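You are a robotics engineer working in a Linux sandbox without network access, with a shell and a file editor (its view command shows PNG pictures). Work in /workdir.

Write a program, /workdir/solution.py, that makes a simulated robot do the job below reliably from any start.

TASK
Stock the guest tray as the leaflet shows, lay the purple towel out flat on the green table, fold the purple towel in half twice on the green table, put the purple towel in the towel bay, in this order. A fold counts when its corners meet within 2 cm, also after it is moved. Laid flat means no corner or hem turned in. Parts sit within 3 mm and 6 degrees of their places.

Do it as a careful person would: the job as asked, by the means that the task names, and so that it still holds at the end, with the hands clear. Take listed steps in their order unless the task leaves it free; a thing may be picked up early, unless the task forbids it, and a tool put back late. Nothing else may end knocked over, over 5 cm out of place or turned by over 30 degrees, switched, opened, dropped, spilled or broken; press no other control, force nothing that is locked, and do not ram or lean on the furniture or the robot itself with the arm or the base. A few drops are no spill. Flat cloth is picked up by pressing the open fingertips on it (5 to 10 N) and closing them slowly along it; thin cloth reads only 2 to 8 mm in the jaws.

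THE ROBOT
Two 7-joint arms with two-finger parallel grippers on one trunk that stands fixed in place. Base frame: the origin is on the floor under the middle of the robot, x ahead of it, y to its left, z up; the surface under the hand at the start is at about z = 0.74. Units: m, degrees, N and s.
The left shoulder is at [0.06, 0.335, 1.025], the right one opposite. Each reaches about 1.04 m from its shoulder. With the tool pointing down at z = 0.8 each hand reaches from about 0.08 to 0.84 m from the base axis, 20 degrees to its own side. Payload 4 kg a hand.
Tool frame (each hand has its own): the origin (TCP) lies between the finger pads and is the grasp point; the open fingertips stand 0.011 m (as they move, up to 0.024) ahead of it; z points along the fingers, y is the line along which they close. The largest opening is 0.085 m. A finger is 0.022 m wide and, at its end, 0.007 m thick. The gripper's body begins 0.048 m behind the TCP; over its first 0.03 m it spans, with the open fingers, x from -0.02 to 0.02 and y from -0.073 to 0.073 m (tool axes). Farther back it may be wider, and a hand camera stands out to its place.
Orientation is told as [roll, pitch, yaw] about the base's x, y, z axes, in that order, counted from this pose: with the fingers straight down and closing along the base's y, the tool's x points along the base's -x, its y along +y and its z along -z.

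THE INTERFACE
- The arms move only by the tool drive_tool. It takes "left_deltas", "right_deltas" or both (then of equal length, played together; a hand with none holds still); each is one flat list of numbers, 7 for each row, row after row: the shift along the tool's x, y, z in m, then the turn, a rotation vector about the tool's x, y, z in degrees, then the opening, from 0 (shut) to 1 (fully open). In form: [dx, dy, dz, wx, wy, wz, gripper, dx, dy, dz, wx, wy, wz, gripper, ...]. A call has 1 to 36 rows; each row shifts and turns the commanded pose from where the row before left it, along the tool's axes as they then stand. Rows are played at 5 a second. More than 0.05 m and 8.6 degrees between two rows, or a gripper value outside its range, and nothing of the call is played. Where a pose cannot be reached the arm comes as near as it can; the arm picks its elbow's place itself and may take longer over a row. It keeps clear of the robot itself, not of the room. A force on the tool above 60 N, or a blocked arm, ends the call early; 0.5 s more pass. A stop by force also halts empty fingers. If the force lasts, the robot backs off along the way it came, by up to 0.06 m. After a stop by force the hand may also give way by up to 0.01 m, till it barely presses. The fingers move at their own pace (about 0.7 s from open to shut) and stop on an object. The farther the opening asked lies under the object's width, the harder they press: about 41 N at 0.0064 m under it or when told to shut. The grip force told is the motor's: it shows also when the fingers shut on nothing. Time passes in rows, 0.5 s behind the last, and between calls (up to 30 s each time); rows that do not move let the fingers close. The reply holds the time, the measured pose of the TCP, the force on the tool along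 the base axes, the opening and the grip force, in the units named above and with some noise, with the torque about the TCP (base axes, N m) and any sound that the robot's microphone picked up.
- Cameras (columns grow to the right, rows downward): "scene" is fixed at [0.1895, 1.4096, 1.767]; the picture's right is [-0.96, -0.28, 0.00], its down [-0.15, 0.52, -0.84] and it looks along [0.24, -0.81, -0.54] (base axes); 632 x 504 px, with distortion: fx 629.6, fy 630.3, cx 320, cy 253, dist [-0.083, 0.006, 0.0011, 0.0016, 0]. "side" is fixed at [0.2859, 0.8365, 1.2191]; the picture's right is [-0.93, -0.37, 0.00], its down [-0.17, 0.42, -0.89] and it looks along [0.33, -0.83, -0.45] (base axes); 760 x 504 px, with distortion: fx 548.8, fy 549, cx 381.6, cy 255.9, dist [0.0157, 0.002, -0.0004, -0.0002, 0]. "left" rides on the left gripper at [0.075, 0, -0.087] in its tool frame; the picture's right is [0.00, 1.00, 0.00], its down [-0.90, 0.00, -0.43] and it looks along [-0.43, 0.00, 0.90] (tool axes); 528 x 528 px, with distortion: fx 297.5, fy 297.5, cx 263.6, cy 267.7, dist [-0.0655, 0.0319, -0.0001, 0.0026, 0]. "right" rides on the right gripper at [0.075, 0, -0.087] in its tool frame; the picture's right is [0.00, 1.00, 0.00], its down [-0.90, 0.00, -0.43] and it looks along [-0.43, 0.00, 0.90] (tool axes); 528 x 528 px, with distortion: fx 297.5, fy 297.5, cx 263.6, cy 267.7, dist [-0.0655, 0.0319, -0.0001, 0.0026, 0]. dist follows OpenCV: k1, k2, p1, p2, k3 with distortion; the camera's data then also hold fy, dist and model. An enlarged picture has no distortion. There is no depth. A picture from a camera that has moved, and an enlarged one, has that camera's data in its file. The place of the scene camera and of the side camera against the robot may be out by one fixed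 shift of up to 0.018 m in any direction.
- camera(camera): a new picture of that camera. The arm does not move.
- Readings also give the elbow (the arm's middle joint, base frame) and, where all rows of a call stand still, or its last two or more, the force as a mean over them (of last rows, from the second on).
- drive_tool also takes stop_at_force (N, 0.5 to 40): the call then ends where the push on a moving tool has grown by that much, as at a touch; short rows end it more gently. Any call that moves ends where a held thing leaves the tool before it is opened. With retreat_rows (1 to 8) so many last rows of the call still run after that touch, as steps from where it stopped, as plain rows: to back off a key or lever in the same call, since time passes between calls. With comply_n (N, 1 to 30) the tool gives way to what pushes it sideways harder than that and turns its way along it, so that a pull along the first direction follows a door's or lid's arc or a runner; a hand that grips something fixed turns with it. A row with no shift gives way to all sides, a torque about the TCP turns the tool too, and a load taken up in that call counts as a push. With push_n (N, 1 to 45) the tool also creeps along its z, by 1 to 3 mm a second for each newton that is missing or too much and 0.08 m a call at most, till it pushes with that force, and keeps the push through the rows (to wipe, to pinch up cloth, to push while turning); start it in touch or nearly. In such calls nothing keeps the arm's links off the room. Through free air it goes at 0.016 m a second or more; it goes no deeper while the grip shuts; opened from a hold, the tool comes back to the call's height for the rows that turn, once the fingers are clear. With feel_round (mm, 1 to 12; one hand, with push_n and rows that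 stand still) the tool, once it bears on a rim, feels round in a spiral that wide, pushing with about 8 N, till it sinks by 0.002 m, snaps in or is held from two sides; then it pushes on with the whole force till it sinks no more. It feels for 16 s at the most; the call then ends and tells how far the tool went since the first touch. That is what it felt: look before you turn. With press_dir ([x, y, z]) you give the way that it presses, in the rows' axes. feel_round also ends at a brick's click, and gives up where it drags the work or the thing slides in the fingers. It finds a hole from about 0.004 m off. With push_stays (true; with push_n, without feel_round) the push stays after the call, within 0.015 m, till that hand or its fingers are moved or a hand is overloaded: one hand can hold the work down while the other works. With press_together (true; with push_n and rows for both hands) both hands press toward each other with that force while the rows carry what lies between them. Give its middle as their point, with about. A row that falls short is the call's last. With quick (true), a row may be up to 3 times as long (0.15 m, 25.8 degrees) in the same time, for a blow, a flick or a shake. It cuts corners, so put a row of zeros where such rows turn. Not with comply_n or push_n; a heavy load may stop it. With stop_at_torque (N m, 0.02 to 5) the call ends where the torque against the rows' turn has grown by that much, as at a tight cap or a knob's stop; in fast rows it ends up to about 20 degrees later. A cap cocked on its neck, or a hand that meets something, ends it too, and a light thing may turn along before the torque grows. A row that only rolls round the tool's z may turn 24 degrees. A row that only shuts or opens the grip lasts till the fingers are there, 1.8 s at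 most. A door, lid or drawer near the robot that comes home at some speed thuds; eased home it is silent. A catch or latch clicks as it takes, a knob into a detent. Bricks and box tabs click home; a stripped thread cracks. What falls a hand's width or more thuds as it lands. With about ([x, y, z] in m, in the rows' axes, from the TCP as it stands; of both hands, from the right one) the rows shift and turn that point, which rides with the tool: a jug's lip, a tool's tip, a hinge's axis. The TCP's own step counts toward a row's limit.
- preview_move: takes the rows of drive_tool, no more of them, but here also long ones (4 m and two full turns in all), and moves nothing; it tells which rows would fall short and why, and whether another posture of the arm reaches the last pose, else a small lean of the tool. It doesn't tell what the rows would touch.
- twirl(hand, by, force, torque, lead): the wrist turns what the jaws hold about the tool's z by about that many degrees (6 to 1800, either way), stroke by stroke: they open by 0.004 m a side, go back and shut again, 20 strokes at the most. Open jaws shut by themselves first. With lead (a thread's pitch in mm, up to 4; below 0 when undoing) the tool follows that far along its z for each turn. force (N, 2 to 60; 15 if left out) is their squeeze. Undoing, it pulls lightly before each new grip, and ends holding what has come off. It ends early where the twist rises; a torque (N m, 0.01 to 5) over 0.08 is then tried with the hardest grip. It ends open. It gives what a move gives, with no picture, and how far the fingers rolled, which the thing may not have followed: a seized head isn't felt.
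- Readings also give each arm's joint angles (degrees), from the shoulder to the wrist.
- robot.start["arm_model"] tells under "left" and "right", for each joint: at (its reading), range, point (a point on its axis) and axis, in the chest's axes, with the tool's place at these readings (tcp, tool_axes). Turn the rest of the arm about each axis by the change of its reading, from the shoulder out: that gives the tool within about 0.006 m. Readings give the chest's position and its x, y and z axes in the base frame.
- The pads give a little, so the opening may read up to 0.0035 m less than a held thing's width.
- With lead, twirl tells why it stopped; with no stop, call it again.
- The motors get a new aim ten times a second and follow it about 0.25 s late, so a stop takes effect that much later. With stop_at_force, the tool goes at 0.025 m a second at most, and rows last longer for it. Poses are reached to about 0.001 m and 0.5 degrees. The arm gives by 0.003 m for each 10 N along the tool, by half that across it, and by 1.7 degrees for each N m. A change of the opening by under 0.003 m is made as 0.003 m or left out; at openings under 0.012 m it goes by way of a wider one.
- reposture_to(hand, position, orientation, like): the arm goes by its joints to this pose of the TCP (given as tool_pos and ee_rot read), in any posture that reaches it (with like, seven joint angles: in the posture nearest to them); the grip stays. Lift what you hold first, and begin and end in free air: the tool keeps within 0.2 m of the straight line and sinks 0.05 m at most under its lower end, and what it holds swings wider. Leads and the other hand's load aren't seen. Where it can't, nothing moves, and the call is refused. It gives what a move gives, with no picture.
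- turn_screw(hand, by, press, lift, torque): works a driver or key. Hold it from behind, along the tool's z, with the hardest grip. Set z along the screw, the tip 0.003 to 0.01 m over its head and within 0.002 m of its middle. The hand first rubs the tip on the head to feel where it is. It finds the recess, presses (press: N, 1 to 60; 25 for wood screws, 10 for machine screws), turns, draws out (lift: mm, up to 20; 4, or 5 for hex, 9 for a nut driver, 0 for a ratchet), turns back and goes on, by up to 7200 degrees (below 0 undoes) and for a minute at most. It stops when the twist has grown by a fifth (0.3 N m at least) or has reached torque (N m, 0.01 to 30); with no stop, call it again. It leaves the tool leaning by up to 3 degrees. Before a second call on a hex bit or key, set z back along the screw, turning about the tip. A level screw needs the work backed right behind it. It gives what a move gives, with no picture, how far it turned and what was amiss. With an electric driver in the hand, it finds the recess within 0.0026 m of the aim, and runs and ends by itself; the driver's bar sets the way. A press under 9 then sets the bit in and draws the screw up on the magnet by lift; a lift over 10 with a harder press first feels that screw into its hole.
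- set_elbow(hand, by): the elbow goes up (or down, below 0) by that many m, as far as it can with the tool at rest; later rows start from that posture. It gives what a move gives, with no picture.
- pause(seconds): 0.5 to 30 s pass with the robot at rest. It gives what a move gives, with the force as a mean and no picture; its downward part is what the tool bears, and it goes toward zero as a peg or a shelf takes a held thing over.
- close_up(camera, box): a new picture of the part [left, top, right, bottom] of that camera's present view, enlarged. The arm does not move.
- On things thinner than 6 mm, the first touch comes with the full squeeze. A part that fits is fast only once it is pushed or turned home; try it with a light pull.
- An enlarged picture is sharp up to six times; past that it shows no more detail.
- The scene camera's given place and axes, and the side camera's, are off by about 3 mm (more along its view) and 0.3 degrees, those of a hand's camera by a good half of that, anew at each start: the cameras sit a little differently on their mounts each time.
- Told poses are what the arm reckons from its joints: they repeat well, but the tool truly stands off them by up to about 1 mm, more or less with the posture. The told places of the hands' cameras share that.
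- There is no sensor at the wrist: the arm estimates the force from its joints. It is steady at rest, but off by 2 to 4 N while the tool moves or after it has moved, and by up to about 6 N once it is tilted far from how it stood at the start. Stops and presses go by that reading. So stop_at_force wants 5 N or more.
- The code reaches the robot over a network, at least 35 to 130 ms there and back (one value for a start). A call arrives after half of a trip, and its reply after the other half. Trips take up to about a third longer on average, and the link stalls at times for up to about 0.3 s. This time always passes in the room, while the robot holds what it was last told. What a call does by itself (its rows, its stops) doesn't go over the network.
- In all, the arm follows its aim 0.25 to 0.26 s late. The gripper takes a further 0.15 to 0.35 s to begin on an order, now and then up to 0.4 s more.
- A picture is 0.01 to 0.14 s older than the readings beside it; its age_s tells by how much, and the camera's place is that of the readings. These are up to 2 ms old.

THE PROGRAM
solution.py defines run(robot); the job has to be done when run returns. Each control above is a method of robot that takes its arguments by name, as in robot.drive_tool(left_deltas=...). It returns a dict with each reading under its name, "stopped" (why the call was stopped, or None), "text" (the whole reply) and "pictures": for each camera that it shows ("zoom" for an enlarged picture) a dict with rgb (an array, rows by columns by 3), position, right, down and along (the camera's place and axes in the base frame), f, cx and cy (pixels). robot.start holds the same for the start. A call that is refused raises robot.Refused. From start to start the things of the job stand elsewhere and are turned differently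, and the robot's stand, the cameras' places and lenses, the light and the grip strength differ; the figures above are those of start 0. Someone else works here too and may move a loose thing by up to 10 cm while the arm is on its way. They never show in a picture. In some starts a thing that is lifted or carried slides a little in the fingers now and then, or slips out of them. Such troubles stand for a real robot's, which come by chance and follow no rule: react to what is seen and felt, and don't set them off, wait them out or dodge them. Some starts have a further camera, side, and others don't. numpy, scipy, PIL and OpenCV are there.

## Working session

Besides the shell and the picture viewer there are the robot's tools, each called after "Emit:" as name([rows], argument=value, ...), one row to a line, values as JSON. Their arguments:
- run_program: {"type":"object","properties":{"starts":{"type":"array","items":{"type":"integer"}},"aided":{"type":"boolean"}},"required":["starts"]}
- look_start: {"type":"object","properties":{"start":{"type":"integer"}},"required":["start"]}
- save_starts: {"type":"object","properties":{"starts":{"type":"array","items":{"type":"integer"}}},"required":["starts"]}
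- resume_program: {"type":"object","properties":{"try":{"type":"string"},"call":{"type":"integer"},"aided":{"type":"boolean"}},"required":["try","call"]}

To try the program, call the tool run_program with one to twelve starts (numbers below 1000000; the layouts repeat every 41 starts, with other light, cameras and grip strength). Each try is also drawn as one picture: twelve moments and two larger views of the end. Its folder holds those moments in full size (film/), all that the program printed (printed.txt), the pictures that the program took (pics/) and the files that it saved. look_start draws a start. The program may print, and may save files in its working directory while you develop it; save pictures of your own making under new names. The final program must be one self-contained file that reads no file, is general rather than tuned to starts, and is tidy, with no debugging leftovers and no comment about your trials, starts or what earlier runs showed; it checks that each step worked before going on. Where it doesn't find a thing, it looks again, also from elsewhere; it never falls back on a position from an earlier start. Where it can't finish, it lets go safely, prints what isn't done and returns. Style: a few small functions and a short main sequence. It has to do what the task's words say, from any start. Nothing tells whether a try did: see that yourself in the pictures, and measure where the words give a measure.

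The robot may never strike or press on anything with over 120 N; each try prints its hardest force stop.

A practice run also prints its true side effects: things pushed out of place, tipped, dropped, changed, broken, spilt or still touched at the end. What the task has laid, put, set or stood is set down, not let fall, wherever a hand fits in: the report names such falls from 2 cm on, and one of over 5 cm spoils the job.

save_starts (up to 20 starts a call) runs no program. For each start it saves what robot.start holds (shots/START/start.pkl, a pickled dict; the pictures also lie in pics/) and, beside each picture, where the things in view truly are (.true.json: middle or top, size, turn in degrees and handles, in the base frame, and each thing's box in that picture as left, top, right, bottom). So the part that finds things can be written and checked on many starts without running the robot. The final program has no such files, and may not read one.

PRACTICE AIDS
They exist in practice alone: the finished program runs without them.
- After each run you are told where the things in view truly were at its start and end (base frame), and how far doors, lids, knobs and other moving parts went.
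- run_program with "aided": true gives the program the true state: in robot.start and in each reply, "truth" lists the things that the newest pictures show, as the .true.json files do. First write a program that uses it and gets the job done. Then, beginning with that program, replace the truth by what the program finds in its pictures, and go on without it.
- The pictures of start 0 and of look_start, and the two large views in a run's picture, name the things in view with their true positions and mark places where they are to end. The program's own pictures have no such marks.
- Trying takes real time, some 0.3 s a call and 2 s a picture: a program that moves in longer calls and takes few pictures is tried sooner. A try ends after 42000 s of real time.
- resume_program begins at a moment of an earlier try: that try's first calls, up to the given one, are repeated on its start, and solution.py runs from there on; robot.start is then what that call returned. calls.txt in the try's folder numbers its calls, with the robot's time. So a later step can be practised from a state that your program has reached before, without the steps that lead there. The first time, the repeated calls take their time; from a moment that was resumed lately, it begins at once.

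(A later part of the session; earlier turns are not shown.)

```bash
cd /workdir; cat src/h_towel.py
```

```text
# ---------------------------------------------------------------- the towel

SIDE, LAYER = 0.317, 0.006
BITE = 0.05  # how far the jaws are open when they come down on an edge
OUTSIDE = 0.004  # how far outside an edge the outer finger comes down
FLAP = 0.045  # how far a pinched edge unrolls when it is let go
SKEWS = (0.016, 0.001)  # how far the left and the right corner are led to the right in the first fold
EXTRA_LEANS = sorted((max(along, -2 * along) + 3 * abs(across), along, across)
                     for along in range(-30, 41, 5) for across in range(-18, 19, 6))
PACKET = Shape([prism(175, 100, 0, 0, 120)], [], None, 180)  # the folded towel, hanging from the jaws


@dataclass
class Outline:
    """The towel from above. Its corners run far left, near left, near right, far right."""
    corners: np.ndarray
    area: float
    rim: np.ndarray

    @property
    def middle(self):
        return self.corners.mean(0)

    @property
    def lengths(self):
        return np.linalg.norm(self.corners - np.roll(self.corners, -1, axis=0), axis=1)

    def ends(self, side):
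        return self.corners[side % 4], self.corners[(side + 1) % 4]

    def outward(self, side):
        first, last = self.ends(side)
        return np.cross(unit(last - first), Z)

    def edge(self, point, outward):
        """How far out the towel reaches on a finger's breadth, along the line through a point."""
        near = self.rim[abs((self.rim - point) @ np.cross(Z, outward)) < 0.011]
        return point + outward * ((near - point) @ outward).max()

    def shown_in(self, view, height):
        """Whether the towel still ends here, as far as the view tells."""
        inward = 0.012 * unit(self.middle - self.rim)
        inside, outside = self.rim + Z * height + inward, self.rim + Z * height - inward
        purple = view.coloured(TOWEL_COLOUR)
        agree = (sample(purple, view.project(inside)) - sample(purple, view.project(outside)))[view.sees(inside) & view.sees(outside)]
        note('shown', len(agree), round(float(agree.mean()), 2))  #dev
        return agree.sum() >= 0.6 * len(agree)

    def measures(self, depth, width, tolerance):
        """Whether it is a full rectangle of this size."""
        diagonals = np.linalg.norm(self.corners[:2] - self.corners[2:], axis=1)
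        return (abs(self.lengths - (depth, width, depth, width)).max() < tolerance and np.ptp(diagonals) < 2 * tolerance
                and abs(self.area - depth * width) < tolerance * (depth + width))


LEFT, NEAR, RIGHT, FAR = range(4)


@dataclass
class Pinch:
    """One hand's hold on an edge of the towel: the outer finger comes down beside it, the inner one on it."""
    hand: Hand
    edge: np.ndarray
    outward: np.ndarray
    sense: int  # on which side the hand's camera is
    width: float
    layers: int = 1

    def tool(self, tips, outward=None, tilt=0):
        """The pose with the shut fingertips at this point."""
        outward = self.outward if outward is None else outward
        return backed(tool_pose(tips, heading(outward) + 90 * self.sense, np.cross(Z, outward) * tilt), tip_ahead(0))

    @property
    def flap(self):
        """How much of the towel comes into the jaws."""
        return self.width - OUTSIDE

    def closing(self, width):
        """The pose at this opening with the inner finger on its spot and the outer one low over the table."""
        tilt = np.radians(5 * self.layers)
        tilt = min(tilt, 0.003 * self.layers / max(width, 0.001))
        inner = self.edge - self.outward * self.flap + Z * (0.0035 * self.layers)
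        middle = inner + (self.outward * np.cos(tilt) - Z * np.sin(tilt)) * width / 2
        return backed(self.tool(middle, tilt=np.degrees(tilt)), tip_ahead(width) - tip_ahead(0))

    @property
    def start(self):
        return self.closing(self.width)


def sharpened(corner, neighbours, rim):
    """Where the two edges meet that run from a rounded corner toward its neighbours."""
    normals, offsets = [], []
    for neighbour in neighbours:
        along = unit(neighbour - corner)
        ahead, aside = (rim - corner) @ along, (rim - corner) @ (-along[1], along[0])
        near = rim[(0.008 < ahead) & (ahead < 0.045) & (abs(aside) < 0.007)]
        if len(near) < 10:
            return corner
        normals.append(np.linalg.svd(near - near.mean(0))[2][1])
        offsets.append(normals[-1] @ near.mean(0))
    meeting = np.linalg.lstsq(normals, offsets, rcond=None)[0]
    return meeting if distance(meeting, corner) < 0.008 else corner


def trace(scene, views, height):
    """The outline, in these views, of the towel with its edges at this height."""
    steps = np.arange(-0.3, 0.3, 0.001)
    points = GRID[scene.towel].mean(0) + steps[:, None, None] * X + steps[:, None] * Y + height * Z
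    patch = largest(overhead(views, [view.coloured(TOWEL_COLOUR) for view in views], points) > 0.6)
    if patch.sum() < 5000:
        raise Trouble('the towel is not to be seen')
    patch = ndimage.binary_fill_holes(patch)
    rim = points[ndimage.binary_dilation(patch) & ~patch][:, :2]
    hull = cv2.approxPolyDP(cv2.convexHull(np.float32(rim)), 0.001, True)[:, 0]
    rough = np.array(max(itertools.combinations(hull, 4), key=lambda four: cv2.contourArea(np.array(four))), float)
    rough = np.roll(rough, -rough.sum(1).argmax(), axis=0)
    corners = [sharpened(rough[i], rough[[i - 1, i - 3]], rim) for i in range(4)]
    return Outline(np.insert(corners, 2, TABLE, axis=1), patch.sum() * 1e-6, np.insert(rim, 2, TABLE, axis=1))


def look_at_towel(scene, layers):
    """Look down on the towel with both cameras."""
    for _ in range(2):
        if not scene.towel.any():
            raise Trouble('the towel is not to be seen')
        middle = GRID[scene.towel].mean(0)
        for hand in scene.arms.hands:
            over = tool_pose(flat(middle) + (0, 0.145 * hand.side, 1.06), 90 * hand.side)
            travel(scene, hand, within_reach(hand, over), JAWS)
        scene.arms.play()
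        views = [scene.look(hand) for hand in scene.arms.hands]
        scene.map_table(views)
        if scene.towel.any() and distance(GRID[scene.towel].mean(0), middle) < 0.06:
            break
    outline = trace(scene, views, LAYER * layers)
    tnote('look', outline, views)  #dev
    return outline


def together(goals, stride=0.02):
    """Queue straight moves that the hands begin and end together."""
    rows = max(len(hand.path(hand.aim, hand.yaw, goal, stride)[0]) for hand, goal in goals.items())
    for hand, goal in goals.items():
        hand.go(goal, rows=rows)


def take(scene, pinches, outline=None):
    """Press the open fingertips down, and draw the outer finger in while the inner one holds still."""
    for pinch in pinches:
        travel(scene, pinch.hand, backed(pinch.start, 0.06), pinch.width)
    scene.arms.play()
    for pinch in pinches:
        pinch.hand.arrive()
    if outline and not outline.shown_in(scene.look(pinch.hand), LAYER * pinch.layers):
        raise Trouble('the towel is no longer where it was')
    together({pinch.hand: moved(pinch.start, 0.002 * Z) for pinch in pinches})
    scene.arms.play()
    for pinch in pinches:
        widths = pinch.width * np.clip(np.arange(13, -4, -1) / 11, 0, 1)
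        offset = pinch.hand.aim @ inverse(pinch.start)
        for leading, width in zip(widths[1:], widths):
            pinch.hand.step(offset @ pinch.closing((leading + width) / 2), width)
    scene.arms.play(push_n=7)
    tnote('pinched', [(p.hand.name, p.hand.reading('width'), 'G%.1f' % p.hand.reading('grip_force'), p.hand.reading('force'), np.round(p.hand.aim[:3, 3], 4), round((p.edge - place(p.hand.aim, 0.024 * Z)) @ p.outward, 4), p.hand.reading('joint angles')) for p in pinches])  #dev
    if not all(min(0.0026 * pinch.layers, 0.008) < pinch.hand.reading('width') < 0.012 + 0.003 * pinch.layers for pinch in pinches):
        raise Trouble('the fingers missed the towel')


def let_go(scene, hands, *strokes):
    """Open the jaws in strokes, each a shift of the hands and an opening, and rise."""
    for hand in hands:
        for shift, width in strokes:
            start, opening = hand.aim, max(hand.opening, hand.reading('width'))
            for part in (1 / 4, 2 / 4, 3 / 4, 1, 1):
                hand.step(within_reach(hand, moved(start, shift * part)), opening + (width - opening) * part)
        for rise, stride in ((0.03, 0.01), (0.05, 0.025)):
            hand.go(within_reach(hand, moved(hand.aim, rise * Z)), stride=stride)
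    scene.arms.play()
    tnote('let go')  #dev


def unroll(scene, hands, onward):
    """Let go of an edge that has been turned over: it is curled up in the jaws, and has to unroll onward."""
    let_go(scene, hands, (-0.018 * onward, 0.043), (0.045 * onward + 0.004 * Z, 0.06))


def hem_pinches(scene, outline, side, insets, width):
    """Both hands' holds on the near or far hem, so far from its left and right end."""
    ends = sorted(outline.ends(side), key=lambda corner: -corner[1])
    along, outward = unit(ends[0] - ends[1]), outline.outward(side)
    return [Pinch(hand, outline.edge(end - along * inset * hand.side, outward), outward, hand.side * int(np.sign(outward[0])), width)
            for hand, end, inset in zip(scene.arms.hands, ends, insets)]


def flat_spot(scene):
    """The pose of the square of table where the spread towel has most room and both hands reach it."""
    free = scene.table
    for thing in (scene.tray, scene.board, scene.leaflet):
        free = free & ~thing.covers(GRID)
    room = np.minimum(ndimage.distance_transform_edt(free) * CELL, 0.035)
    room += 0.1 * np.minimum(ndimage.distance_transform_edt(~scene.tray.covers(GRID)) * CELL, 0.1)
    middles, best = GRID[::2, ::2].reshape(-1, 3), (-np.inf, None)
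    square = np.array([turn(Z, yaw) @ (0.5, at, 0) for yaw in range(0, 360, 90) for at in np.arange(-0.5, 0.5, 0.1)]) * SIDE
    for yaw in range(-20, 21, 5):
        worth = on_grid(room, middles[:, None] + square @ turn(Z, yaw).T).min(1) - 1e-4 * abs(yaw) - 0.02 * middles[:, 0]
        for hand in scene.arms.hands:
            far, near = (np.linalg.norm(flat(middles + turn(Z, yaw) @ (ahead, 0.13 * hand.side, 0) - hand.shoulder), axis=1)
                         for ahead in (0.14, -0.12))
            worth -= np.maximum(far - 0.7, 0) + np.maximum(0.29 - near, 0)
        best = max(best, (worth.max(), pose(middles[worth.argmax()], turn(Z, yaw))), key=by_score)
    note('flat spot', round(best[0], 4), show(best[1]))  #dev
    return best[1]


def draw_out(scene, outline, lift):
    """Take the near hem with both hands and draw the towel out over the table, if need be after lifting it clear."""
    spot, insets = flat_spot(scene), (0.02, 0.02) if lift else (0.06, 0.016)
    pinches = hem_pinches(scene, outline, NEAR, insets, BITE if lift else 0.047)
    take(scene, pinches)
    span = min(distance(pinches[0].edge, pinches[1].edge) + 0.01, SIDE - sum(insets) - 0.004)
    hanging = SIDE - BITE

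    def carry(back, height, stride):
        tips = [(SIDE / 2 - back, (insets[1] - insets[0] + span * hand.side) / 2, height) for hand in scene.arms.hands]
        together({pinch.hand: within_reach(pinch.hand, pinch.tool(place(spot, tip), -spot[:3, 0], 90 * max(height - 0.03, 0)))
                  for pinch, tip in zip(pinches, tips)}, stride)

    together({pinch.hand: moved(pinch.hand.aim, 0.02 * Z) for pinch in pinches}, 0.01)
    if lift:
        carry(SIDE / 2 - place(inverse(spot), outline.middle)[0], hanging + 0.03, 0.025)
        carry(-0.015, hanging + 0.03, 0.025)
        carry(-0.015, hanging + 0.01, 0.025)
        carry(hanging - 0.025, 0.03, 0.02)
    carry(hanging, 0.03, 0.012)
    carry(hanging, 0.015, 0.012)
    scene.arms.play()
    tnote('laid')  #dev
    let_go(scene, scene.arms.hands, (0 * Z, 0.05))


def lay_flat(scene):
    """Draw the towel out till it lies flat, and tell its outline."""
    for attempt in range(5):
        outline = look_at_towel(scene, 1)
        if outline.measures(SIDE, SIDE, 0.018):
            return outline
        draw_out(scene, outline, lift=attempt > 0)
    raise Trouble('the towel does not lie flat')


def turn_over(scene, pinches, targets, height):
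    """Carry the pinched edge in an arc, till the fingertips stand over the targets at this height."""
    starts = [place(pinch.hand.aim, tip_ahead(0) * Z) for pinch in pinches]
    for angle in np.linspace(0, np.pi, 17)[1:]:
        part, rise = (1 - np.cos(angle)) / 2, Z * (0.105 * np.sin(angle) + height)
        together({pinch.hand: pinch.tool(start + ((target - start) * part + rise) * angle / np.pi)
                  for pinch, start, target in zip(pinches, starts, targets)}, 0.04)
    scene.arms.play()
    tnote('turned')  #dev


def fold_toward(scene):
    """The first fold, once the towel lies flat: both hands lay the far hem on the near one.

    The upper layer goes a little to the right, since it gains on the lower one in the second fold.
    """
    outline = lay_flat(scene)
    scene.hem = outline.ends(NEAR)
    pinches = hem_pinches(scene, outline, FAR, (0.016, 0.016), BITE)
    take(scene, pinches, outline)
    onward = outline.outward(NEAR)
    right = np.cross(Z, onward)
    targets = [corner - onward * FLAP + right * (0.016 * hand.side + skew)
               for hand, corner, skew in zip(scene.arms.hands, outline.ends(NEAR), SKEWS)]
    turn_over(scene, pinches, targets, 0.022)
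    unroll(scene, scene.arms.hands, onward)


def ease(obstacles, pinch, tools):
    """How well a hand gets to these poses: clear of everything, and well within its reach."""
    points = hand_points(round(1000 * pinch.width))
    gap = min(min(obstacles.gaps(place(tool, points))[1:], default=1) for tool in tools)
    _, spans, _, _, windings = zip(*map(pinch.hand.posture, tools))
    strain = 0.1 * max(max(spans) - 0.66, 0) + 1e-4 * max(np.abs(windings).max() - 120, 0)
    return min(gap, 0.02) - strain - sum(not pinch.hand.reaches(tool) for tool in tools)


def near_corners(outline, hem):
    """Where the near corners of the folded strip lie, going by its outline and by where the lower hem lay before."""
    if max(np.linalg.norm(outline.rim - corner, axis=1).min() for corner in hem) > 0.018:
        hem = outline.ends(NEAR)
    leftward = unit(hem[0] - hem[1])
    onward = np.cross(Z, leftward)
    for corner, outward in zip(hem, (leftward, -leftward)):
        overhang = (outline.edge(corner - 0.025 * outward, onward) - corner) @ onward
        yield outline.edge(corner - 0.022 * onward, outward) + onward * (0.022 + min(overhang, overhang / 2))


def fold_across(scene):
    """The second fold: one hand lays the left end on the right one, so that the near corners meet."""
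    outline = look_at_towel(scene, 2)
    if not outline.measures(SIDE / 2, SIDE, 0.04):
        raise Trouble('the towel is not folded in half')
    left, right = near_corners(outline, scene.hem)
    outward = unit(left - right)
    onward = np.cross(Z, outward)
    edge = outline.edge(left - onward * 0.067, outward)
    target = edge - outward * ((2 * edge - left - right) @ outward - FLAP + 0.006) - onward * 0.002
    options = [Pinch(hand, edge, outward, sense, BITE, 2) for hand in scene.arms.hands for sense in (1, -1)]
    obstacles = Obstacles(scene)
    pinch = max(options, key=lambda option: ease(obstacles, option, [option.start, option.tool(target + 0.03 * Z)]))
    note('AIM', mm([left, right, edge, target]), pinch.hand.name, pinch.sense)  #dev
    park(scene, pinch.hand.other)
    take(scene, [pinch], outline)
    turn_over(scene, [pinch], [target], 0.034)
    unroll(scene, [pinch.hand], -outward)


def laying(pinch, outline, tips, outward, last_lean):
    """The poses that lay the hanging towel down till the fingertips are over a point, and what their leans cost."""
    hanging = (pinch.edge - outline.edge(pinch.edge, -pinch.outward)) @ pinch.outward - pinch.flap
    stations = [(-hanging, hanging + 0.05, 10, 1), (-hanging, hanging + 0.02, 10, 1), (-0.03, 0.045, 10, 1), (0, 0.025, last_lean, 5)]
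    yaw, way, cost = heading(outward) + 90 * pinch.sense, [], 0
    for ahead, height, outward_lean, weight in stations:
        for awkwardness, along, across in EXTRA_LEANS:
            lean = (outward_lean + along) * np.cross(Z, outward) + across * outward
            tool = backed(tool_pose(tips + outward * ahead + Z * height, yaw, lean), tip_ahead(0))
            if pinch.hand.reaches(tool):
                break
        way.append(tool)
        cost += weight * awkwardness
    return way, cost


def plan_stowing(scene, outline):
    """The best hold on the folded towel's open end, the way it then points in the bay, and the poses that lay it there.

    At the last the hand leans back over the towel, which lifts the lowest corners so that they fall with the others.
    """
    hand, obstacles = scene.arms.right, Obstacles(scene)
    outward = unit(np.mean(outline.ends(RIGHT), axis=0) - np.mean(outline.ends(LEFT), axis=0))
    edge = outline.edge(outline.middle + 0.015 * outline.outward(NEAR), outward)
    options = []
    for sense, quarter in itertools.product((1, -1), range(4)):
        pinch = Pinch(hand, edge, outward, sense, 0.07, 4)
        tips = (edge - outward * (pinch.flap - 0.003) - outline.middle) @ turn(Z, heading(outward))
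        laid = scene.bay @ pose(rotation=turn(Z, 90 * quarter))
        way, leaning = laying(pinch, outline, place(laid, tips), laid[:3, 0], -20)
        turning = abs(hand.unwound(way[0]) - hand.unwound(pinch.start))
        options.append((ease(obstacles, pinch, [pinch.start, *way]) - 2e-5 * turning - 5e-5 * leaning, pinch, laid[:3, 0], way))
    note('stow options', [round(float(o[0]), 4) for o in options], [np.int32(yaw_and_lean(t)[1] @ pose(rotation=turn(Z, heading(max(options, key=by_score)[2])))[:3, :2]).tolist() for t in max(options, key=by_score)[3]])  #dev
    return max(options, key=by_score)[1:]


def lies_in_bay(scene):
    """Look down on the bay, find the tray again, and tell whether the towel lies within the bay's walls."""
    hand, middle = scene.arms.right, scene.bay[:3, 3]
    travel(scene, hand, within_reach(hand, tool_pose(middle + 0.28 * Z, heading(middle - hand.shoulder))), JAWS).arrive()
    view = scene.look(hand)
    sight_tray(scene, view, BAY)
    if sample(view.coloured(TOWEL_COLOUR), view.project(place(scene.bay, loop(150, 150, 40, 15)))).mean() < 0.3:
        return False
    scene.map_table([view])
    outline = trace(scene, [view], 0.02)
    tnote('stowed', outline, [view])  #dev
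    note('in bay', mm(place(inverse(scene.bay), outline.rim).min(0)), mm(place(inverse(scene.bay), outline.rim).max(0)))  #dev
    if abs(place(inverse(scene.bay), outline.rim)).max() > 0.106:
        raise Trouble('the towel lies over the wall of the bay')
    return True


def stow(scene):
    """Take the folded towel by its open end, which keeps the layers together, and lay it into the bay spine first."""
    hand = scene.arms.right
    if lies_in_bay(scene):
        return
    outline = look_at_towel(scene, 4)
    if not outline.measures(SIDE / 2, SIDE / 2, 0.035):
        raise Trouble('the towel is not folded in half twice')
    pinch, onward, way = plan_stowing(scene, outline)
    park(scene, hand.other)
    take(scene, [pinch], outline)
    for tool in laying(pinch, outline, pinch.edge - pinch.outward * pinch.flap, pinch.outward, 10)[0][::-1]:
        hand.go(tool, stride=0.018)
    hand.play()
    tnote('lifted')  #dev
    hand.load, hand.held, scene.towel = Thing('towel', PACKET), np.eye(4), np.zeros_like(scene.towel)
    travel(scene, hand, way[0]).play()
    tnote('over')  #dev
    for tool in way[1:]:
        hand.go(tool, stride=0.015)
    hand.play()
    tnote('in', (hand.reading('width'), hand.reading('grip_force'), hand.reading('force')))  #dev
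    hand.load = None
    let_go(scene, [hand], ((0.032 - hand.reading('width') / 2) * onward + 0.005 * Z, 0.06))
    note('bay', show(scene.bay), 'outward', np.round(onward, 2))  #dev
    if not lies_in_bay(scene):
        raise Trouble('the towel has not reached the bay')
```

```bash
cd /workdir; cat src/a_geometry.py src/b_motion.py src/c_shapes.py src/z_main.py src/y_dev.py
```

```text
"""Stock the guest tray, then flatten, fold and stow the towel.

The left hand fetches each part to a free spot of the table, and the right hand seats it in the
tray. Everything is located by fitting shape models to the pictures of the hand cameras.
Units are metres, degrees and newtons; poses are 4 x 4 matrices in the base frame.
"""
import copy
import itertools
from contextlib import suppress
from dataclasses import dataclass, replace
from functools import cached_property, lru_cache
from operator import itemgetter

import cv2
import numpy as np
from scipy import ndimage
from scipy.spatial.transform import Rotation

X, Y, Z = np.eye(3)
TABLE = 0.74
JAWS = 0.085
DOWN = np.diag([-1.0, 1.0, -1.0])


class Trouble(Exception):
    """A step did not work out; the scene has to be looked at again."""


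# ---------------------------------------------------------------- geometry

def unit(v):
    return v / np.maximum(np.linalg.norm(v, axis=-1, keepdims=True), 1e-12)


def flat(v):
    return np.asarray(v, float) * (1, 1, 0)


def distance(a, b):
    return float(np.linalg.norm(np.asarray(a) - b))


def heading(v):
    return np.degrees(np.arctan2(v[1], v[0]))


def nearest_turn(angle, to):
    """The same direction as this angle, within half a turn of another."""
    return to + (angle - to + 180) % 360 - 180


def angle_between(a, b):
    return np.degrees(np.arccos(np.clip(unit(a) @ unit(b), -1, 1)))


def turn(axis, degrees=1.0):
    return Rotation.from_rotvec(np.asarray(axis, float) * degrees, degrees=True).as_matrix()


def rotvec(rotation):
    return Rotation.from_matrix(rotation).as_rotvec(degrees=True)


def pose(position=(0, 0, 0), rotation=np.eye(3)):
    result = np.eye(4)
    result[:3, :3], result[:3, 3] = rotation, position
    return result


def place(frame, points):
    return np.asarray(points) @ frame[:3, :3].T + frame[:3, 3]


def moved(frame, shift):
    return pose(shift) @ frame


def inverse(frame):
    return np.linalg.inv(frame)


def swing(start, end):
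    """The shortest rotation, as a vector in degrees, that takes one direction to another."""
    return unit(np.cross(start, end)) * angle_between(start, end)


def tilt_of(frame):
    return angle_between(frame[:3, 2], Z)


def lies(frame):
    return abs(frame[2, 2]) < 0.5


def levelled(rotation):
    """The nearest rotation that has one of its axes upright."""
    axis = rotation[:, abs(rotation[2]).argmax()]
    return turn(swing(axis, Z * np.sign(axis[2]))) @ rotation


def tool_pose(position, yaw, lean=(0, 0, 0)):
    return pose(position, turn(lean) @ turn(Z, yaw) @ DOWN)


def yaw_and_lean(tool):
    lean = swing(-Z, tool[:3, 2])
    return heading(turn(lean).T @ tool[:3, :3] @ -X), lean


# ---------------------------------------------------------------- moving the arms

UPPER_ARM, FOREARM, WRIST_TO_TOOL = 0.421, 0.314, 0.3095


def tip_ahead(width):
    """How far the fingertips stand ahead of the tool point at this opening."""
    return 0.024 - 0.013 * (width / JAWS) ** 2


class Hand:
    """One arm: the pose that it was last sent to, and the rows that wait to be played."""

    def __init__(self, arms, name, side):
        self.arms, self.name, self.side = arms, name, side
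        self.shoulder = np.array([0.06, 0.335 * side, 1.025])
        self.opening = min(self.reading('width'), JAWS)
        self.load = self.held = None  # the part in the jaws, and its pose in the tool's frame
        self.resume()

    @property
    def other(self):
        return self.arms.hands[self.side > 0]

    def reading(self, what):
        return self.arms.latest[f'{self.name}_{what}']

    def measured(self):
        rotation = Rotation.from_euler('xyz', self.reading('ee_rot'), degrees=True).as_matrix()
        return pose(self.reading('tool_pos'), rotation @ DOWN)

    def holds(self):
        return self.reading('grip_force') > 5 and self.reading('width') > self.opening + 0.001

    def resume(self):
        """Carry on from where the arm really is."""
        self.rows, self.aim = [], self.measured()
        self.yaw = self.unwound(self.aim, self.reading('joint angles')[6])

    def wrist_and_elbow(self, tool):
        """Where they are from the shoulder at this pose, with the elbow up."""
        arm = tool[:3, 3] - WRIST_TO_TOOL * tool[:3, 2] - self.shoulder
        along = min((arm @ arm + UPPER_ARM ** 2 - FOREARM ** 2) / (2 * np.linalg.norm(arm)), UPPER_ARM)
        return arm, unit(arm) * along + unit(Z - unit(arm) * unit(arm)[2]) * np.sqrt(UPPER_ARM ** 2 - along ** 2)

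    def posture(self, tool):
        """Bearing, span, wrist bend, forearm roll and wrist winding at this pose, with the elbow up."""
        arm, elbow = self.wrist_and_elbow(tool)
        hinge = np.cross(tool[:3, 2], arm - elbow) @ tool[:3, :3]
        winding = nearest_turn(self.side * (90 - heading(hinge)), 15)
        roll = angle_between(tool[:3, :3] @ hinge, np.cross(arm, Z))
        return heading(arm), np.linalg.norm(arm), angle_between(arm - elbow, tool[:3, 2]), roll, winding

    def unwound(self, tool, winding=15):
        """The yaw of a pose, counted so that the wrist is wound about this much there."""
        bearing, *_, exact = self.posture(tool)
        return nearest_turn(yaw_and_lean(tool)[0], bearing + 180 - self.side * nearest_turn(exact, winding))

    def reaches(self, tool):
        _, span, bend, roll, winding = self.posture(tool)
        return 0.275 < span < 0.72 and 18 < bend < 110 and roll < 85 and -158 < winding < 178

    def path(self, start, yaw, goal, stride, rows=1):
        """Evenly spaced poses from start (at this unwound yaw) to goal, and the yaw at the end."""
        end = self.unwound(goal)
        if abs(nearest_turn(end, yaw) - yaw) < 5:
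            end = nearest_turn(end, yaw)
        lean, last_lean = yaw_and_lean(start)[1], yaw_and_lean(goal)[1]
        turning = np.hypot(end - yaw, distance(lean, last_lean)) * 1.06
        count = int(max(rows, np.ceil(distance(start[:3, 3], goal[:3, 3]) / stride), np.ceil(turning / 8)))
        return [tool_pose(start[:3, 3] + (goal[:3, 3] - start[:3, 3]) * t, yaw + (end - yaw) * t,
                          lean + (last_lean - lean) * t) for t in np.arange(1, count + 1) / count], end

    def step(self, goal, opening=None):
        """Queue one row."""
        change = inverse(self.aim) @ goal
        self.opening = self.opening if opening is None else float(np.clip(opening, 0, JAWS))
        self.rows.append([*change[:3, 3], *rotvec(change[:3, :3]), self.opening / JAWS])
        self.aim = goal

    def go(self, goal, opening=None, stride=0.045, rows=1):
        """Queue a straight move."""
        poses, self.yaw = self.path(self.aim, self.yaw, goal, stride, rows)
        for each in poses:
            self.step(each, opening)
        return self

    def shift(self, by, opening=None, stride=0.045):
        return self.go(moved(self.aim, by), opening, stride)

    def grip(self, opening):
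        self.step(self.aim, opening)
        self.play()

    def reposture(self, tool):
        """Go to a pose by the joints, ending with the elbow up."""
        bearing, _, bend, _, winding = self.posture(tool)
        angles = Rotation.from_matrix(tool[:3, :3] @ DOWN).as_euler('xyz', degrees=True)
        self.arms.call('reposture_to', hand=self.name, position=tool[:3, 3].tolist(), orientation=angles.tolist(),
                       like=[-float(bearing), 20, 0, 80, 0, float(bend), float(winding)])
        self.resume()

    def play(self, **options):
        return self.arms.play(**options)

    def arrive(self):
        """Run the queued rows, and raise the elbow again if it has sunk on the way."""
        self.play()
        sunk = self.shoulder[2] + self.wrist_and_elbow(self.aim)[1][2] - self.reading('elbow')[2]
        if sunk > 0.035:
            note('elbow', self.name, round(sunk, 3), self.reading('joint angles'))  #dev
            with suppress(Trouble):
                self.arms.call('set_elbow', hand=self.name, by=float(sunk))
            self.resume()
            note('   ->', self.reading('joint angles'))  #dev


class Arms:
    """Plays the queued rows of both hands together and keeps the newest readings."""

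    def __init__(self, robot):
        self.robot, self.latest = robot, robot.start
        self.left, self.right = self.hands = Hand(self, 'left', 1), Hand(self, 'right', -1)

    def call(self, control, **arguments):
        try:
            reply = getattr(self.robot, control)(**arguments)
        except self.robot.Refused as refusal:
            for hand in self.hands:
                hand.resume()
            raise Trouble(f'{control} was refused: {refusal}') from refusal
        self.latest = reply if 'left_tool_pos' in reply else self.latest
        return reply

    def play(self, **options):
        """Run the queued rows. With options the tool may feel its way; tells why it stopped."""
        inject(self, options)  #dev
        movers = [hand for hand in self.hands if hand.rows]
        stopped = None
        while not stopped and any(hand.rows for hand in movers):
            count = min(36, max(len(hand.rows) for hand in movers))
            deltas = {}
            for hand in movers:
                rows = (hand.rows + [[0] * 6 + [hand.opening / JAWS]] * count)[:count]
                deltas[f'{hand.name}_deltas'] = [float(value) for row in rows for value in row]
                hand.rows = hand.rows[count:]
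            stopped = self.call('drive_tool', **deltas, **options)['stopped']
        for hand in movers:
            error = inverse(hand.aim) @ hand.measured()
            if not options and (np.linalg.norm(error[:3, 3]) > 0.012 or np.linalg.norm(rotvec(error[:3, :3])) > 5):
                stopped = stopped or f'the {hand.name} hand fell short'
            hand.resume()
        if stopped and 'force on the tool changed' not in stopped and 'feel_round' not in options: note('stopped:', stopped, [l for l in self.latest['text'].split('\n') if 'reach' in l])  #dev
        if stopped and not options:
            raise Trouble(stopped)
        return stopped


# ---------------------------------------------------------------- shapes (sizes given in mm)

def loop(length, width, corner, height, at=(0, 0)):
    """The outline of a level rectangle with rounded corners."""
    points = []
    for quarter, (sx, sy) in enumerate([(1, 1), (-1, 1), (-1, -1), (1, -1)]):
        for angle in np.radians(90 * quarter + np.linspace(0, 90, 2 + int(min(corner, 10)))):
            points.append([at[0] + sx * (length / 2 - corner) + corner * np.cos(angle),
                           at[1] + sy * (width / 2 - corner) + corner * np.sin(angle), height])
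    return np.array(points) / 1000


def ring(diameter, height, at=(0, 0)):
    return loop(diameter, diameter, diameter / 2, height, at)


def prism(length, width, corner, bottom, top, at=(0, 0)):
    return np.vstack([loop(length, width, corner, bottom, at), loop(length, width, corner, top, at)])


def lathed(*profile):
    return np.vstack([ring(diameter, height) for diameter, height in profile])


@dataclass(eq=False)
class Shape:
    """Convex solids, rims that are darker inside, and a colour range (hue, saturation, value)."""
    solids: list
    rims: list
    colour: tuple
    symmetry: int  # the turn after which it looks the same; 0 if round
    blocks: list = None  # what the hand must avoid, if not the solids
    label: str = None  # how white a bottle's lettering is (0 to 9), every 5 degrees across its -y side
    topple: float = 90  # its tilt when it has fallen over

    @cached_property
    def points(self):
        return np.vstack(self.solids)

    @cached_property
    def size(self):
        return np.ptp(self.points, axis=0)

    @cached_property
    def middle(self):
        return Z * (self.points[:, 2].min() + self.size[2] / 2)

    @property
    def sides(self):
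        """The attitudes in which it lies when it has fallen over."""
        return [turn(Y, self.topple)] + [turn(X, 90)] * bool(self.symmetry)

    def lit(self, attitude):
        """The same shape, allowed to look brighter if it is tipped over, with its sides to the light."""
        return self if attitude[2, 2] > 0.7 else replace(self, colour=(*self.colour[:2], (self.colour[2][0], 1.5)))

    def bare(self, above=0):
        """The same shape in any colour, and only as much of it as stands above a height."""
        return replace(self, solids=[np.maximum(solid, (-1, -1, above)) for solid in self.solids], colour=ANY_COLOUR)


ANY_COLOUR = ((0, 360), (0, 1), (0, 9))


def bottle(colour, label):
    return Shape([lathed((28, 0), (30, 1), (30, 65), (20, 71.5)), lathed((20, 71.5), (20, 86))], [], colour, 0, label=label)


CUP = Shape([lathed((55, 0), (56, 1), (56, 74.3), (54.6, 75))], [ring(50, 75)], ((125, 175), (0.18, 0.6), (0.08, 0.62)), 0)
LID = Shape([lathed((46, 0), (48, 6)), lathed((58, 6), (58, 9), (16, 13)), lathed((15, 13), (15, 26), (13, 28))], [],
            ((110, 190), (0.02, 0.32), (0.5, 1.5)), 0, topple=142)
BOX = Shape([np.vstack([prism(24, 18, 1, 0.7, 159.3), prism(22.6, 16.6, 0.5, 0, 160)]), prism(23.4, 17.4, 0.5, 159.6, 159.7)], [],
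            ((37, 85), (0.14, 0.52), (0.23, 1.3)), 180)
DISH = Shape([np.vstack([loop(65, 41, 1.5, 0), loop(71.4, 47.4, 4.7, 1.3), prism(74, 50, 6, 4.5, 18)])], [loop(68.6, 44.6, 3, 18)],
             ((0, 360), (0, 0.15), (0.55, 1.5)), 180)
SOAP = Shape([np.vstack([prism(62, 38, 5, 3, 21), prism(56, 32, 2, 0, 24)])], [], ((38, 75), (0.42, 1), (0.45, 1.5)), 180)
BLUE_BOTTLE = bottle(((178, 225), (0.25, 1), (0.25, 1.3)), '028999999699999996999999950')
PINK_BOTTLE = bottle(((320, 375), (0.14, 0.8), (0.25, 1.3)), '015545854245665652577564110')
LEAFLET = Shape([np.vstack([loop(420, 193, 0, 0), loop(420, 2, 0, 265, (0, 70))])], [], ((0, 360), (0, 0.16), (0.5, 1.5)), 360,
                [prism(420, 193 - 0.63 * low, 0, low, low + 26.5, (0, 0.315 * low)) for low in np.arange(10) * 26.5])
PADS = Shape([prism(21.8, 37.5, 4.9, 42.6, 49.05)[:, [0, 2, 1]] * (1, side, 1) + (0.0004, 0, -0.008) for side in (1, -1)],
             [], ANY_COLOUR, 360)

TRAY_TOP = 26
CUP_HOLE, DISH_RECESS, BAY = (-62, 135), (-58, 66), (0, -70)
BOX_SLOTS, BOTTLE_HOLES = [(12, 142), (72, 142)], [(14, 66), (76, 66)]
TRAY = Shape([prism(210, 350, 0.5, 0, TRAY_TOP)],
             [ring(57.6, TRAY_TOP, CUP_HOLE), loop(75.6, 51.6, 0, TRAY_TOP, DISH_RECESS), loop(198, 198, 0, TRAY_TOP, BAY)]
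             + [loop(25.6, 19.6, 0, TRAY_TOP, at) for at in BOX_SLOTS]
             + [ring(31.5, TRAY_TOP, at) for at in BOTTLE_HOLES], ((15, 44), (0.33, 0.85), (0.15, 1.1)), 360,
             [prism(210, 350, 0, 0, 5)] + [prism(*size, 0, 0, TRAY_TOP, at) for size, at in [
                 ((210, 146), (0, 102)), ((210, 6), (0, -172)), ((6, 350), (102, 0)), ((6, 350), (-102, 0))]])
BOARD = Shape([prism(200, 300, 0, 0, 7)], [], ((0, 360), (0, 0.3), (0.14, 0.52)), 180)
HOLDER = Shape([prism(36, 30, 0, 0, 20)], [], None, 180)
TOWEL_COLOUR = ((235, 300), (0.12, 1), (0.08, 1.2))
TABLE_COLOUR = ((120, 168), (0.12, 0.32), (0.45, 1.05))


def hand_blocks(width):
    """Boxes (low corner, high corner) in the tool frame that hold the gripper at this opening."""
    inner, tip = width * 500, tip_ahead(width) * 1000
    finger = [((-8, inner, tip - 8), (8, inner + 7, tip)),
              ((-11, inner, tip - 38), (11, inner + 7, tip - 3)),
              ((-8, inner, tip - 38), (8, inner + 13, tip - 8)),
              ((-18, max(inner - 1, 0), tip - 60), (18, inner + 31, tip - 38)),
              ((-20, 0, -100), (20, 64 + inner / 4.5, -48))]
    mirrored = [((a[0], -b[1], a[2]), (b[0], -a[1], b[2])) for a, b in finger]
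    behind = [((-55, -38, -125), (38, 38, -80)), ((38, -24, -122), (102, 24, -82)),
              ((-47, -47, -300), (47, 47, -125)), ((47, -45, -170), (82, 45, -138))]
    return np.array(finger + mirrored + behind) / 1000



# ---------------------------------------------------------------- the job

def free_hand(scene, hand):
    """Set down whatever the hand holds, and draw the open jaws back."""
    with suppress(Trouble):
        hand.resume()
        hand.arrive()
    for _ in range(2):
        if hand.holds() and isinstance(hand.load, Part):
            with suppress(Trouble):
                put_aside(scene, hand)
                hand.play()
    if hand.holds():
        hand.shift(Z * (TABLE - hand.aim[2, 3]), stride=0.004).play(stop_at_force=6)
    if hand.load:
        hand.load.frame, hand.load.lost, hand.load.fell_at = None, True, hand.aim[:3, 3]
        hand.load = None
    if hand.aim[2, 3] < 1:
        hand.grip(max(hand.reading('width') + PUT_ROOM, 0.025))
        hand.go(within_reach(hand, backed(hand.aim, 0.05)), stride=0.02).play()


def free_hands(scene):
    for hand in scene.arms.hands:
        with suppress(Trouble):
            free_hand(scene, hand)


def persist(scene, attempts, step, *arguments):
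    """Do a step; after trouble, free the hands, look at everything afresh and try again."""
    for attempt in range(attempts):
        try:
            if attempt:
                free_hands(scene)
                scene.survey(scene.tour())
                dump(scene)  #dev
            return step(scene, *arguments)
        except (Trouble, ValueError) as trouble:
            note('Trouble:', repr(trouble) if isinstance(trouble, Trouble) else traceback.format_exc())  #dev
            print(f'Trouble: {trouble}')
    raise Trouble('too many attempts')


def run(robot):
    scene = Scene(Arms(robot))
    watch(scene)  #dev
    steps = [(f'seat the {part.name}', 12, stock, part) for part in scene.parts]
    steps += [('lay the towel flat and fold it', 4, fold_toward), ('fold the towel again', 4, fold_across),
              ('put the towel in the bay', 4, stow)]
    if DEV['only']: steps = [step for step in steps if any(word in step[0] for word in DEV['only'])]  #dev
    steps = [(step[0], min(step[1], DEV['attempts']), *step[2:]) for step in steps]  #dev
    try:
        scene.settle_in()
        dump(scene)  #dev
        while steps:
            persist(scene, *steps[0][1:])
            steps.pop(0)
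    except (Trouble, ValueError) as trouble:
        print(f'Stopped ({trouble}). Not done: ' + '; '.join(step[0] for step in steps))
    free_hands(scene)
    for hand in scene.arms.hands:
        with suppress(Trouble):
            park(scene, hand)
    note('end')  #dev
import time, pickle, traceback  #dev
DEV = {'n': 0, 't0': time.time(), 'scene': None, 'last': {}}  #dev
def show(T):  #dev
    return '%s yaw %.1f tilt %.1f' % (np.round(T[:3, 3] * 1000, 1), heading(T[:3, 0]), angle_between(T[:3, 2], Z))  #dev
def note(*a):  #dev
    s = DEV['scene']  #dev
    if s: print('[%d %.0f %.0f]' % (DEV['n'], s.arms.latest['clock'], time.time() - DEV['t0']), *a, file=open('log.txt', 'a'), flush=True)  #dev
def watch(scene):  #dev
    DEV['rng'] = np.random.default_rng(int(abs(sum(scene.arms.latest['left_tool_pos'])) * 1e4)); DEV['scene'] = scene; call = scene.arms.call  #dev
    choose(scene)  #dev
    def spy(control, **k):  #dev
        DEV['n'] += 1; r = call(control, **k)  #dev
        if control == 'camera': DEV['shot'] = r['pictures'][k['camera']]  #dev
        for t in r.get('truth') or []:  #dev
            if 'centre' in t:  #dev
                old = DEV['last'].setdefault(t['name'], []); held = [h.load.name for h in scene.arms.hands if h.load]  #dev
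                if old and min(distance(o, t['centre']) for o in old) > 0.01 and not held and DEV['n'] > 3 and 'towel' not in t['name']: note('TRUTH moved', t['name'], t['centre'], t.get('yaw'), t.get('tilt'))  #dev
                old.append(t['centre'])  #dev
                if 'lid' in t['name'] and t.get('tilt', 0) > 100: DEV['flipped'] = True  #dev
        DEV['truth'] = r.get('truth') or DEV.get('truth'); DEV['all'] = (DEV.get('all', []) + [(DEV['n'], r.get('truth'))] * (control == 'camera'))[-6:]  #dev
        return r  #dev
    scene.arms.call = spy  #dev
def truly(scene, part, frame):  #dev
    m = place(frame, part.shape.middle); ts = [t for t in DEV.get('truth') or [] if 'centre' in t and 'size' in t and abs(t['size'][0] - part.shape.size[0]) < 0.0016 and abs(t['size'][2] - part.shape.size[2]) < 0.002]  #dev
    if not ts: return ''  #dev
    t = min(ts, key=lambda t: distance(m, t['centre'])); return 'TRUE err %s yaw %s tilt %s z %s' % (np.round((m - t['centre']) * 1000, 1), t['yaw'], t['tilt'], t['centre'][2])  #dev
def keep(view, name, items):  #dev
    s = DEV['scene']  #dev
    pickle.dump(dict(truth=DEV.get('truth'), widths={h.name: h.reading('width') for h in s.arms.hands}, rgb=np.uint8(np.clip(view.rgb * 200, 0, 255)), position=view.position, matrix=view.matrix, free=np.packbits(view.free), items=[([k for k, v in globals().items() if v is a][0], b) for a, b in items], held={h.name: h.held for h in s.arms.hands}, tools={h.name: h.measured() for h in s.arms.hands}), open('v%03d_%s.pkl' % (DEV['n'], name.replace(' ', '')), 'wb'))  #dev
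def rel(F, E, axes):  #dev
    return '%s r%s' % (np.round((F[:3, 3] - E[:3, 3]) @ axes * 1000, 1), np.round(rotvec(F[:3, :3] @ E[:3, :3].T) @ axes, 1))  #dev
def dump(scene):  #dev
    pickle.dump(dict(all=DEV.get('all'), latest={k: v for k, v in scene.arms.latest.items() if k != 'pictures'}, things=[(t.name, t.frame, t.lost, getattr(t, 'seated', None)) for t in [scene.tray, scene.board, scene.leaflet, *scene.parts]], holders=[t.frame for t in scene.holders], maps=[np.packbits(m > 0) for m in (scene.table, scene.bare, scene.towel)], mounts={h.name: m for h, m in scene.mounts.items()}, balances={h.name: m for h, m in scene.balances.items()}), open('s%03d.pkl' % DEV['n'], 'wb'))  #dev
def tnote(tag, what=None, views=None):  #dev
    s = DEV['scene']  #dev
    if not s: return  #dev
    if DEV['film'] and not views and (DEV['film'] is True or tag in DEV['film']):  #dev
        p = s.arms.robot.start['pictures']; cam = 'side' if 'side' in p else 'scene'; p = p[cam]  #dev
        low = min(s.arms.hands, key=lambda h: h.aim[2, 3]).aim[:3, 3]; c = np.array([p['right'], p['down'], p['along']]) @ (low - (0, 0, 0.04) - p['position'])  #dev
        u, v, h = p['f'] * c[0] / c[2] + p['cx'], p['f'] * c[1] / c[2] + p['cy'], p['f'] * 0.15 / c[2]; H, W = p['rgb'].shape[:2]  #dev
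        with suppress(Trouble): cv2.imwrite('t%03d_%s.jpg' % (DEV['n'], tag.replace(' ', '')), cv2.resize(s.arms.call('close_up', camera=cam, box=[int(max(0, u - 1.3 * h)), int(max(0, v - h)), int(min(W, u + 1.3 * h)), int(min(H, v + h))])['pictures']['zoom']['rgb'][..., 2::-1], (416, 320), interpolation=cv2.INTER_AREA))  #dev
    if not views and tag in DEV.get('own', ()):  #dev
        h = min(s.arms.hands, key=lambda h: h.aim[2, 3]); cv2.imwrite('t%03d_%s.jpg' % (DEV['n'], tag.replace(' ', '')), s.arms.call('camera', camera=h.name)['pictures'][h.name]['rgb'][:440, :, 2::-1])  #dev
    t = [t for t in DEV.get('truth') or [] if t['name'] == 'purple towel' and 'own_corners' in t]  #dev
    note('TOWEL', tag, *([np.int32(np.round(what.corners[:, :2] * 1000)).tolist(), np.int32(what.lengths * 1000), round(what.area, 4)] if views else [what or '']))  #dev
    if t: note('   true', np.int32(np.round(np.array(t[0]['own_corners']) * 1000)).tolist(), t[0]['lies_open'], t[0]['top_z'])  #dev
    if views: pickle.dump(dict(true=t and t[0]['own_corners'], towel=GRID[s.towel].mean(0), views=[(np.uint8(np.clip(v.rgb * 200, 0, 255)), v.position, v.matrix, np.packbits(v.free)) for v in views]), open('w%03d.pkl' % DEV['n'], 'wb'))  #dev
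    if views:  #dev
        c = what.middle; g = c + np.arange(0.2, -0.2, -0.001)[:, None, None] * X + np.arange(0.2, -0.2, -0.001)[:, None] * Y + 0.01 * Z  #dev
        im = np.uint8(np.clip(overhead(views, [v.rgb * v.free[..., None] for v in views], g[..., None, :].repeat(1, 2)[:, :, 0]) if 0 else sum(sample(v.rgb * v.free[..., None], v.project(g)) for v in views) / np.maximum(sum(v.sees(g) * 1.0 for v in views), 1)[..., None], 0, 1) * 255).copy()  #dev
        px = lambda q: (int(200 - (q[1] - c[1]) * 1000), int(200 - (q[0] - c[0]) * 1000))  #dev
        for q in what.corners: cv2.circle(im, px(q), 3, (255, 255, 0), 1)  #dev
        for q in (t[0]['own_corners'] if t else []): cv2.circle(im, px(q), 2, (255, 0, 0), -1)  #dev
        cv2.imwrite('t%03d_%s.jpg' % (DEV['n'], tag), im[..., ::-1])  #dev
def fault(part):  #dev
    if part.shape in (DISH, LID) and DEV['rng'].random() < DEV['faults'] and not DEV.get(part.name): DEV[part.name] = 1; note('INJECT fault', part.name); return True  #dev
def inject(arms, options):  #dev
    for hand in arms.hands:  #dev
        if DEV.get('fresh') and isinstance(hand.load, Part) and hand.rows:  #dev
            DEV['fresh'] = False; k = int(DEV['rng'].integers(5, 15)); n = DEV.setdefault('slips ' + hand.load.name, [0])  #dev
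            if DEV.get('flip') and hand.load.shape is LID and n[0] < 4 and not DEV.get('flipped') and len(hand.rows) > k + 1 and DEV['rng'].random() < 0.7:  #dev
                n[0] += 1; k = int(DEV['rng'].integers(4, len(hand.rows) - 1)); g = hand.rows[k][6]; rows = hand.rows[:k] + [[0, 0, -0.02, 0, 0, 0, g]] * 2 + [[0, 0, 0, 0, 8.5, 0, g]] * 9 + [[0, 0, 0, 0, 0, 0, 0.9]] * 4 + [[0, 0, 0, 0, -8.5, 0, 0.9]] * 9; hand.opening = 0.9 * JAWS  #dev
                for i in range(0, len(rows), 36): arms.call('drive_tool', **{hand.name + '_deltas': [float(v) for r in rows[i:i + 36] for v in r]})  #dev
                hand.resume(); note('INJECT flip', hand.name, 'row', k, show(hand.aim @ hand.held)); raise Trouble('injected slip')  #dev
            if DEV['rng'].random() < DEV['slips'] and len(hand.rows) > k + 1 and n[0] < 2:  #dev
                n[0] += 1; rows = hand.rows[:k] + [r[:6] + [min(1, r[6] + 0.15)] for r in hand.rows[k:k + 2]]; hand.opening = rows[-1][6] * JAWS  #dev
                arms.call('drive_tool', **{hand.name + '_deltas': [float(v) for r in rows for v in r]}); hand.resume()  #dev
                note('INJECT slip', hand.load.name, 'row', k, show(hand.aim @ hand.held)); raise Trouble('injected slip')  #dev
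def mm(a): return np.int32(np.round(np.array(a) * 1000)).tolist()  #dev
```

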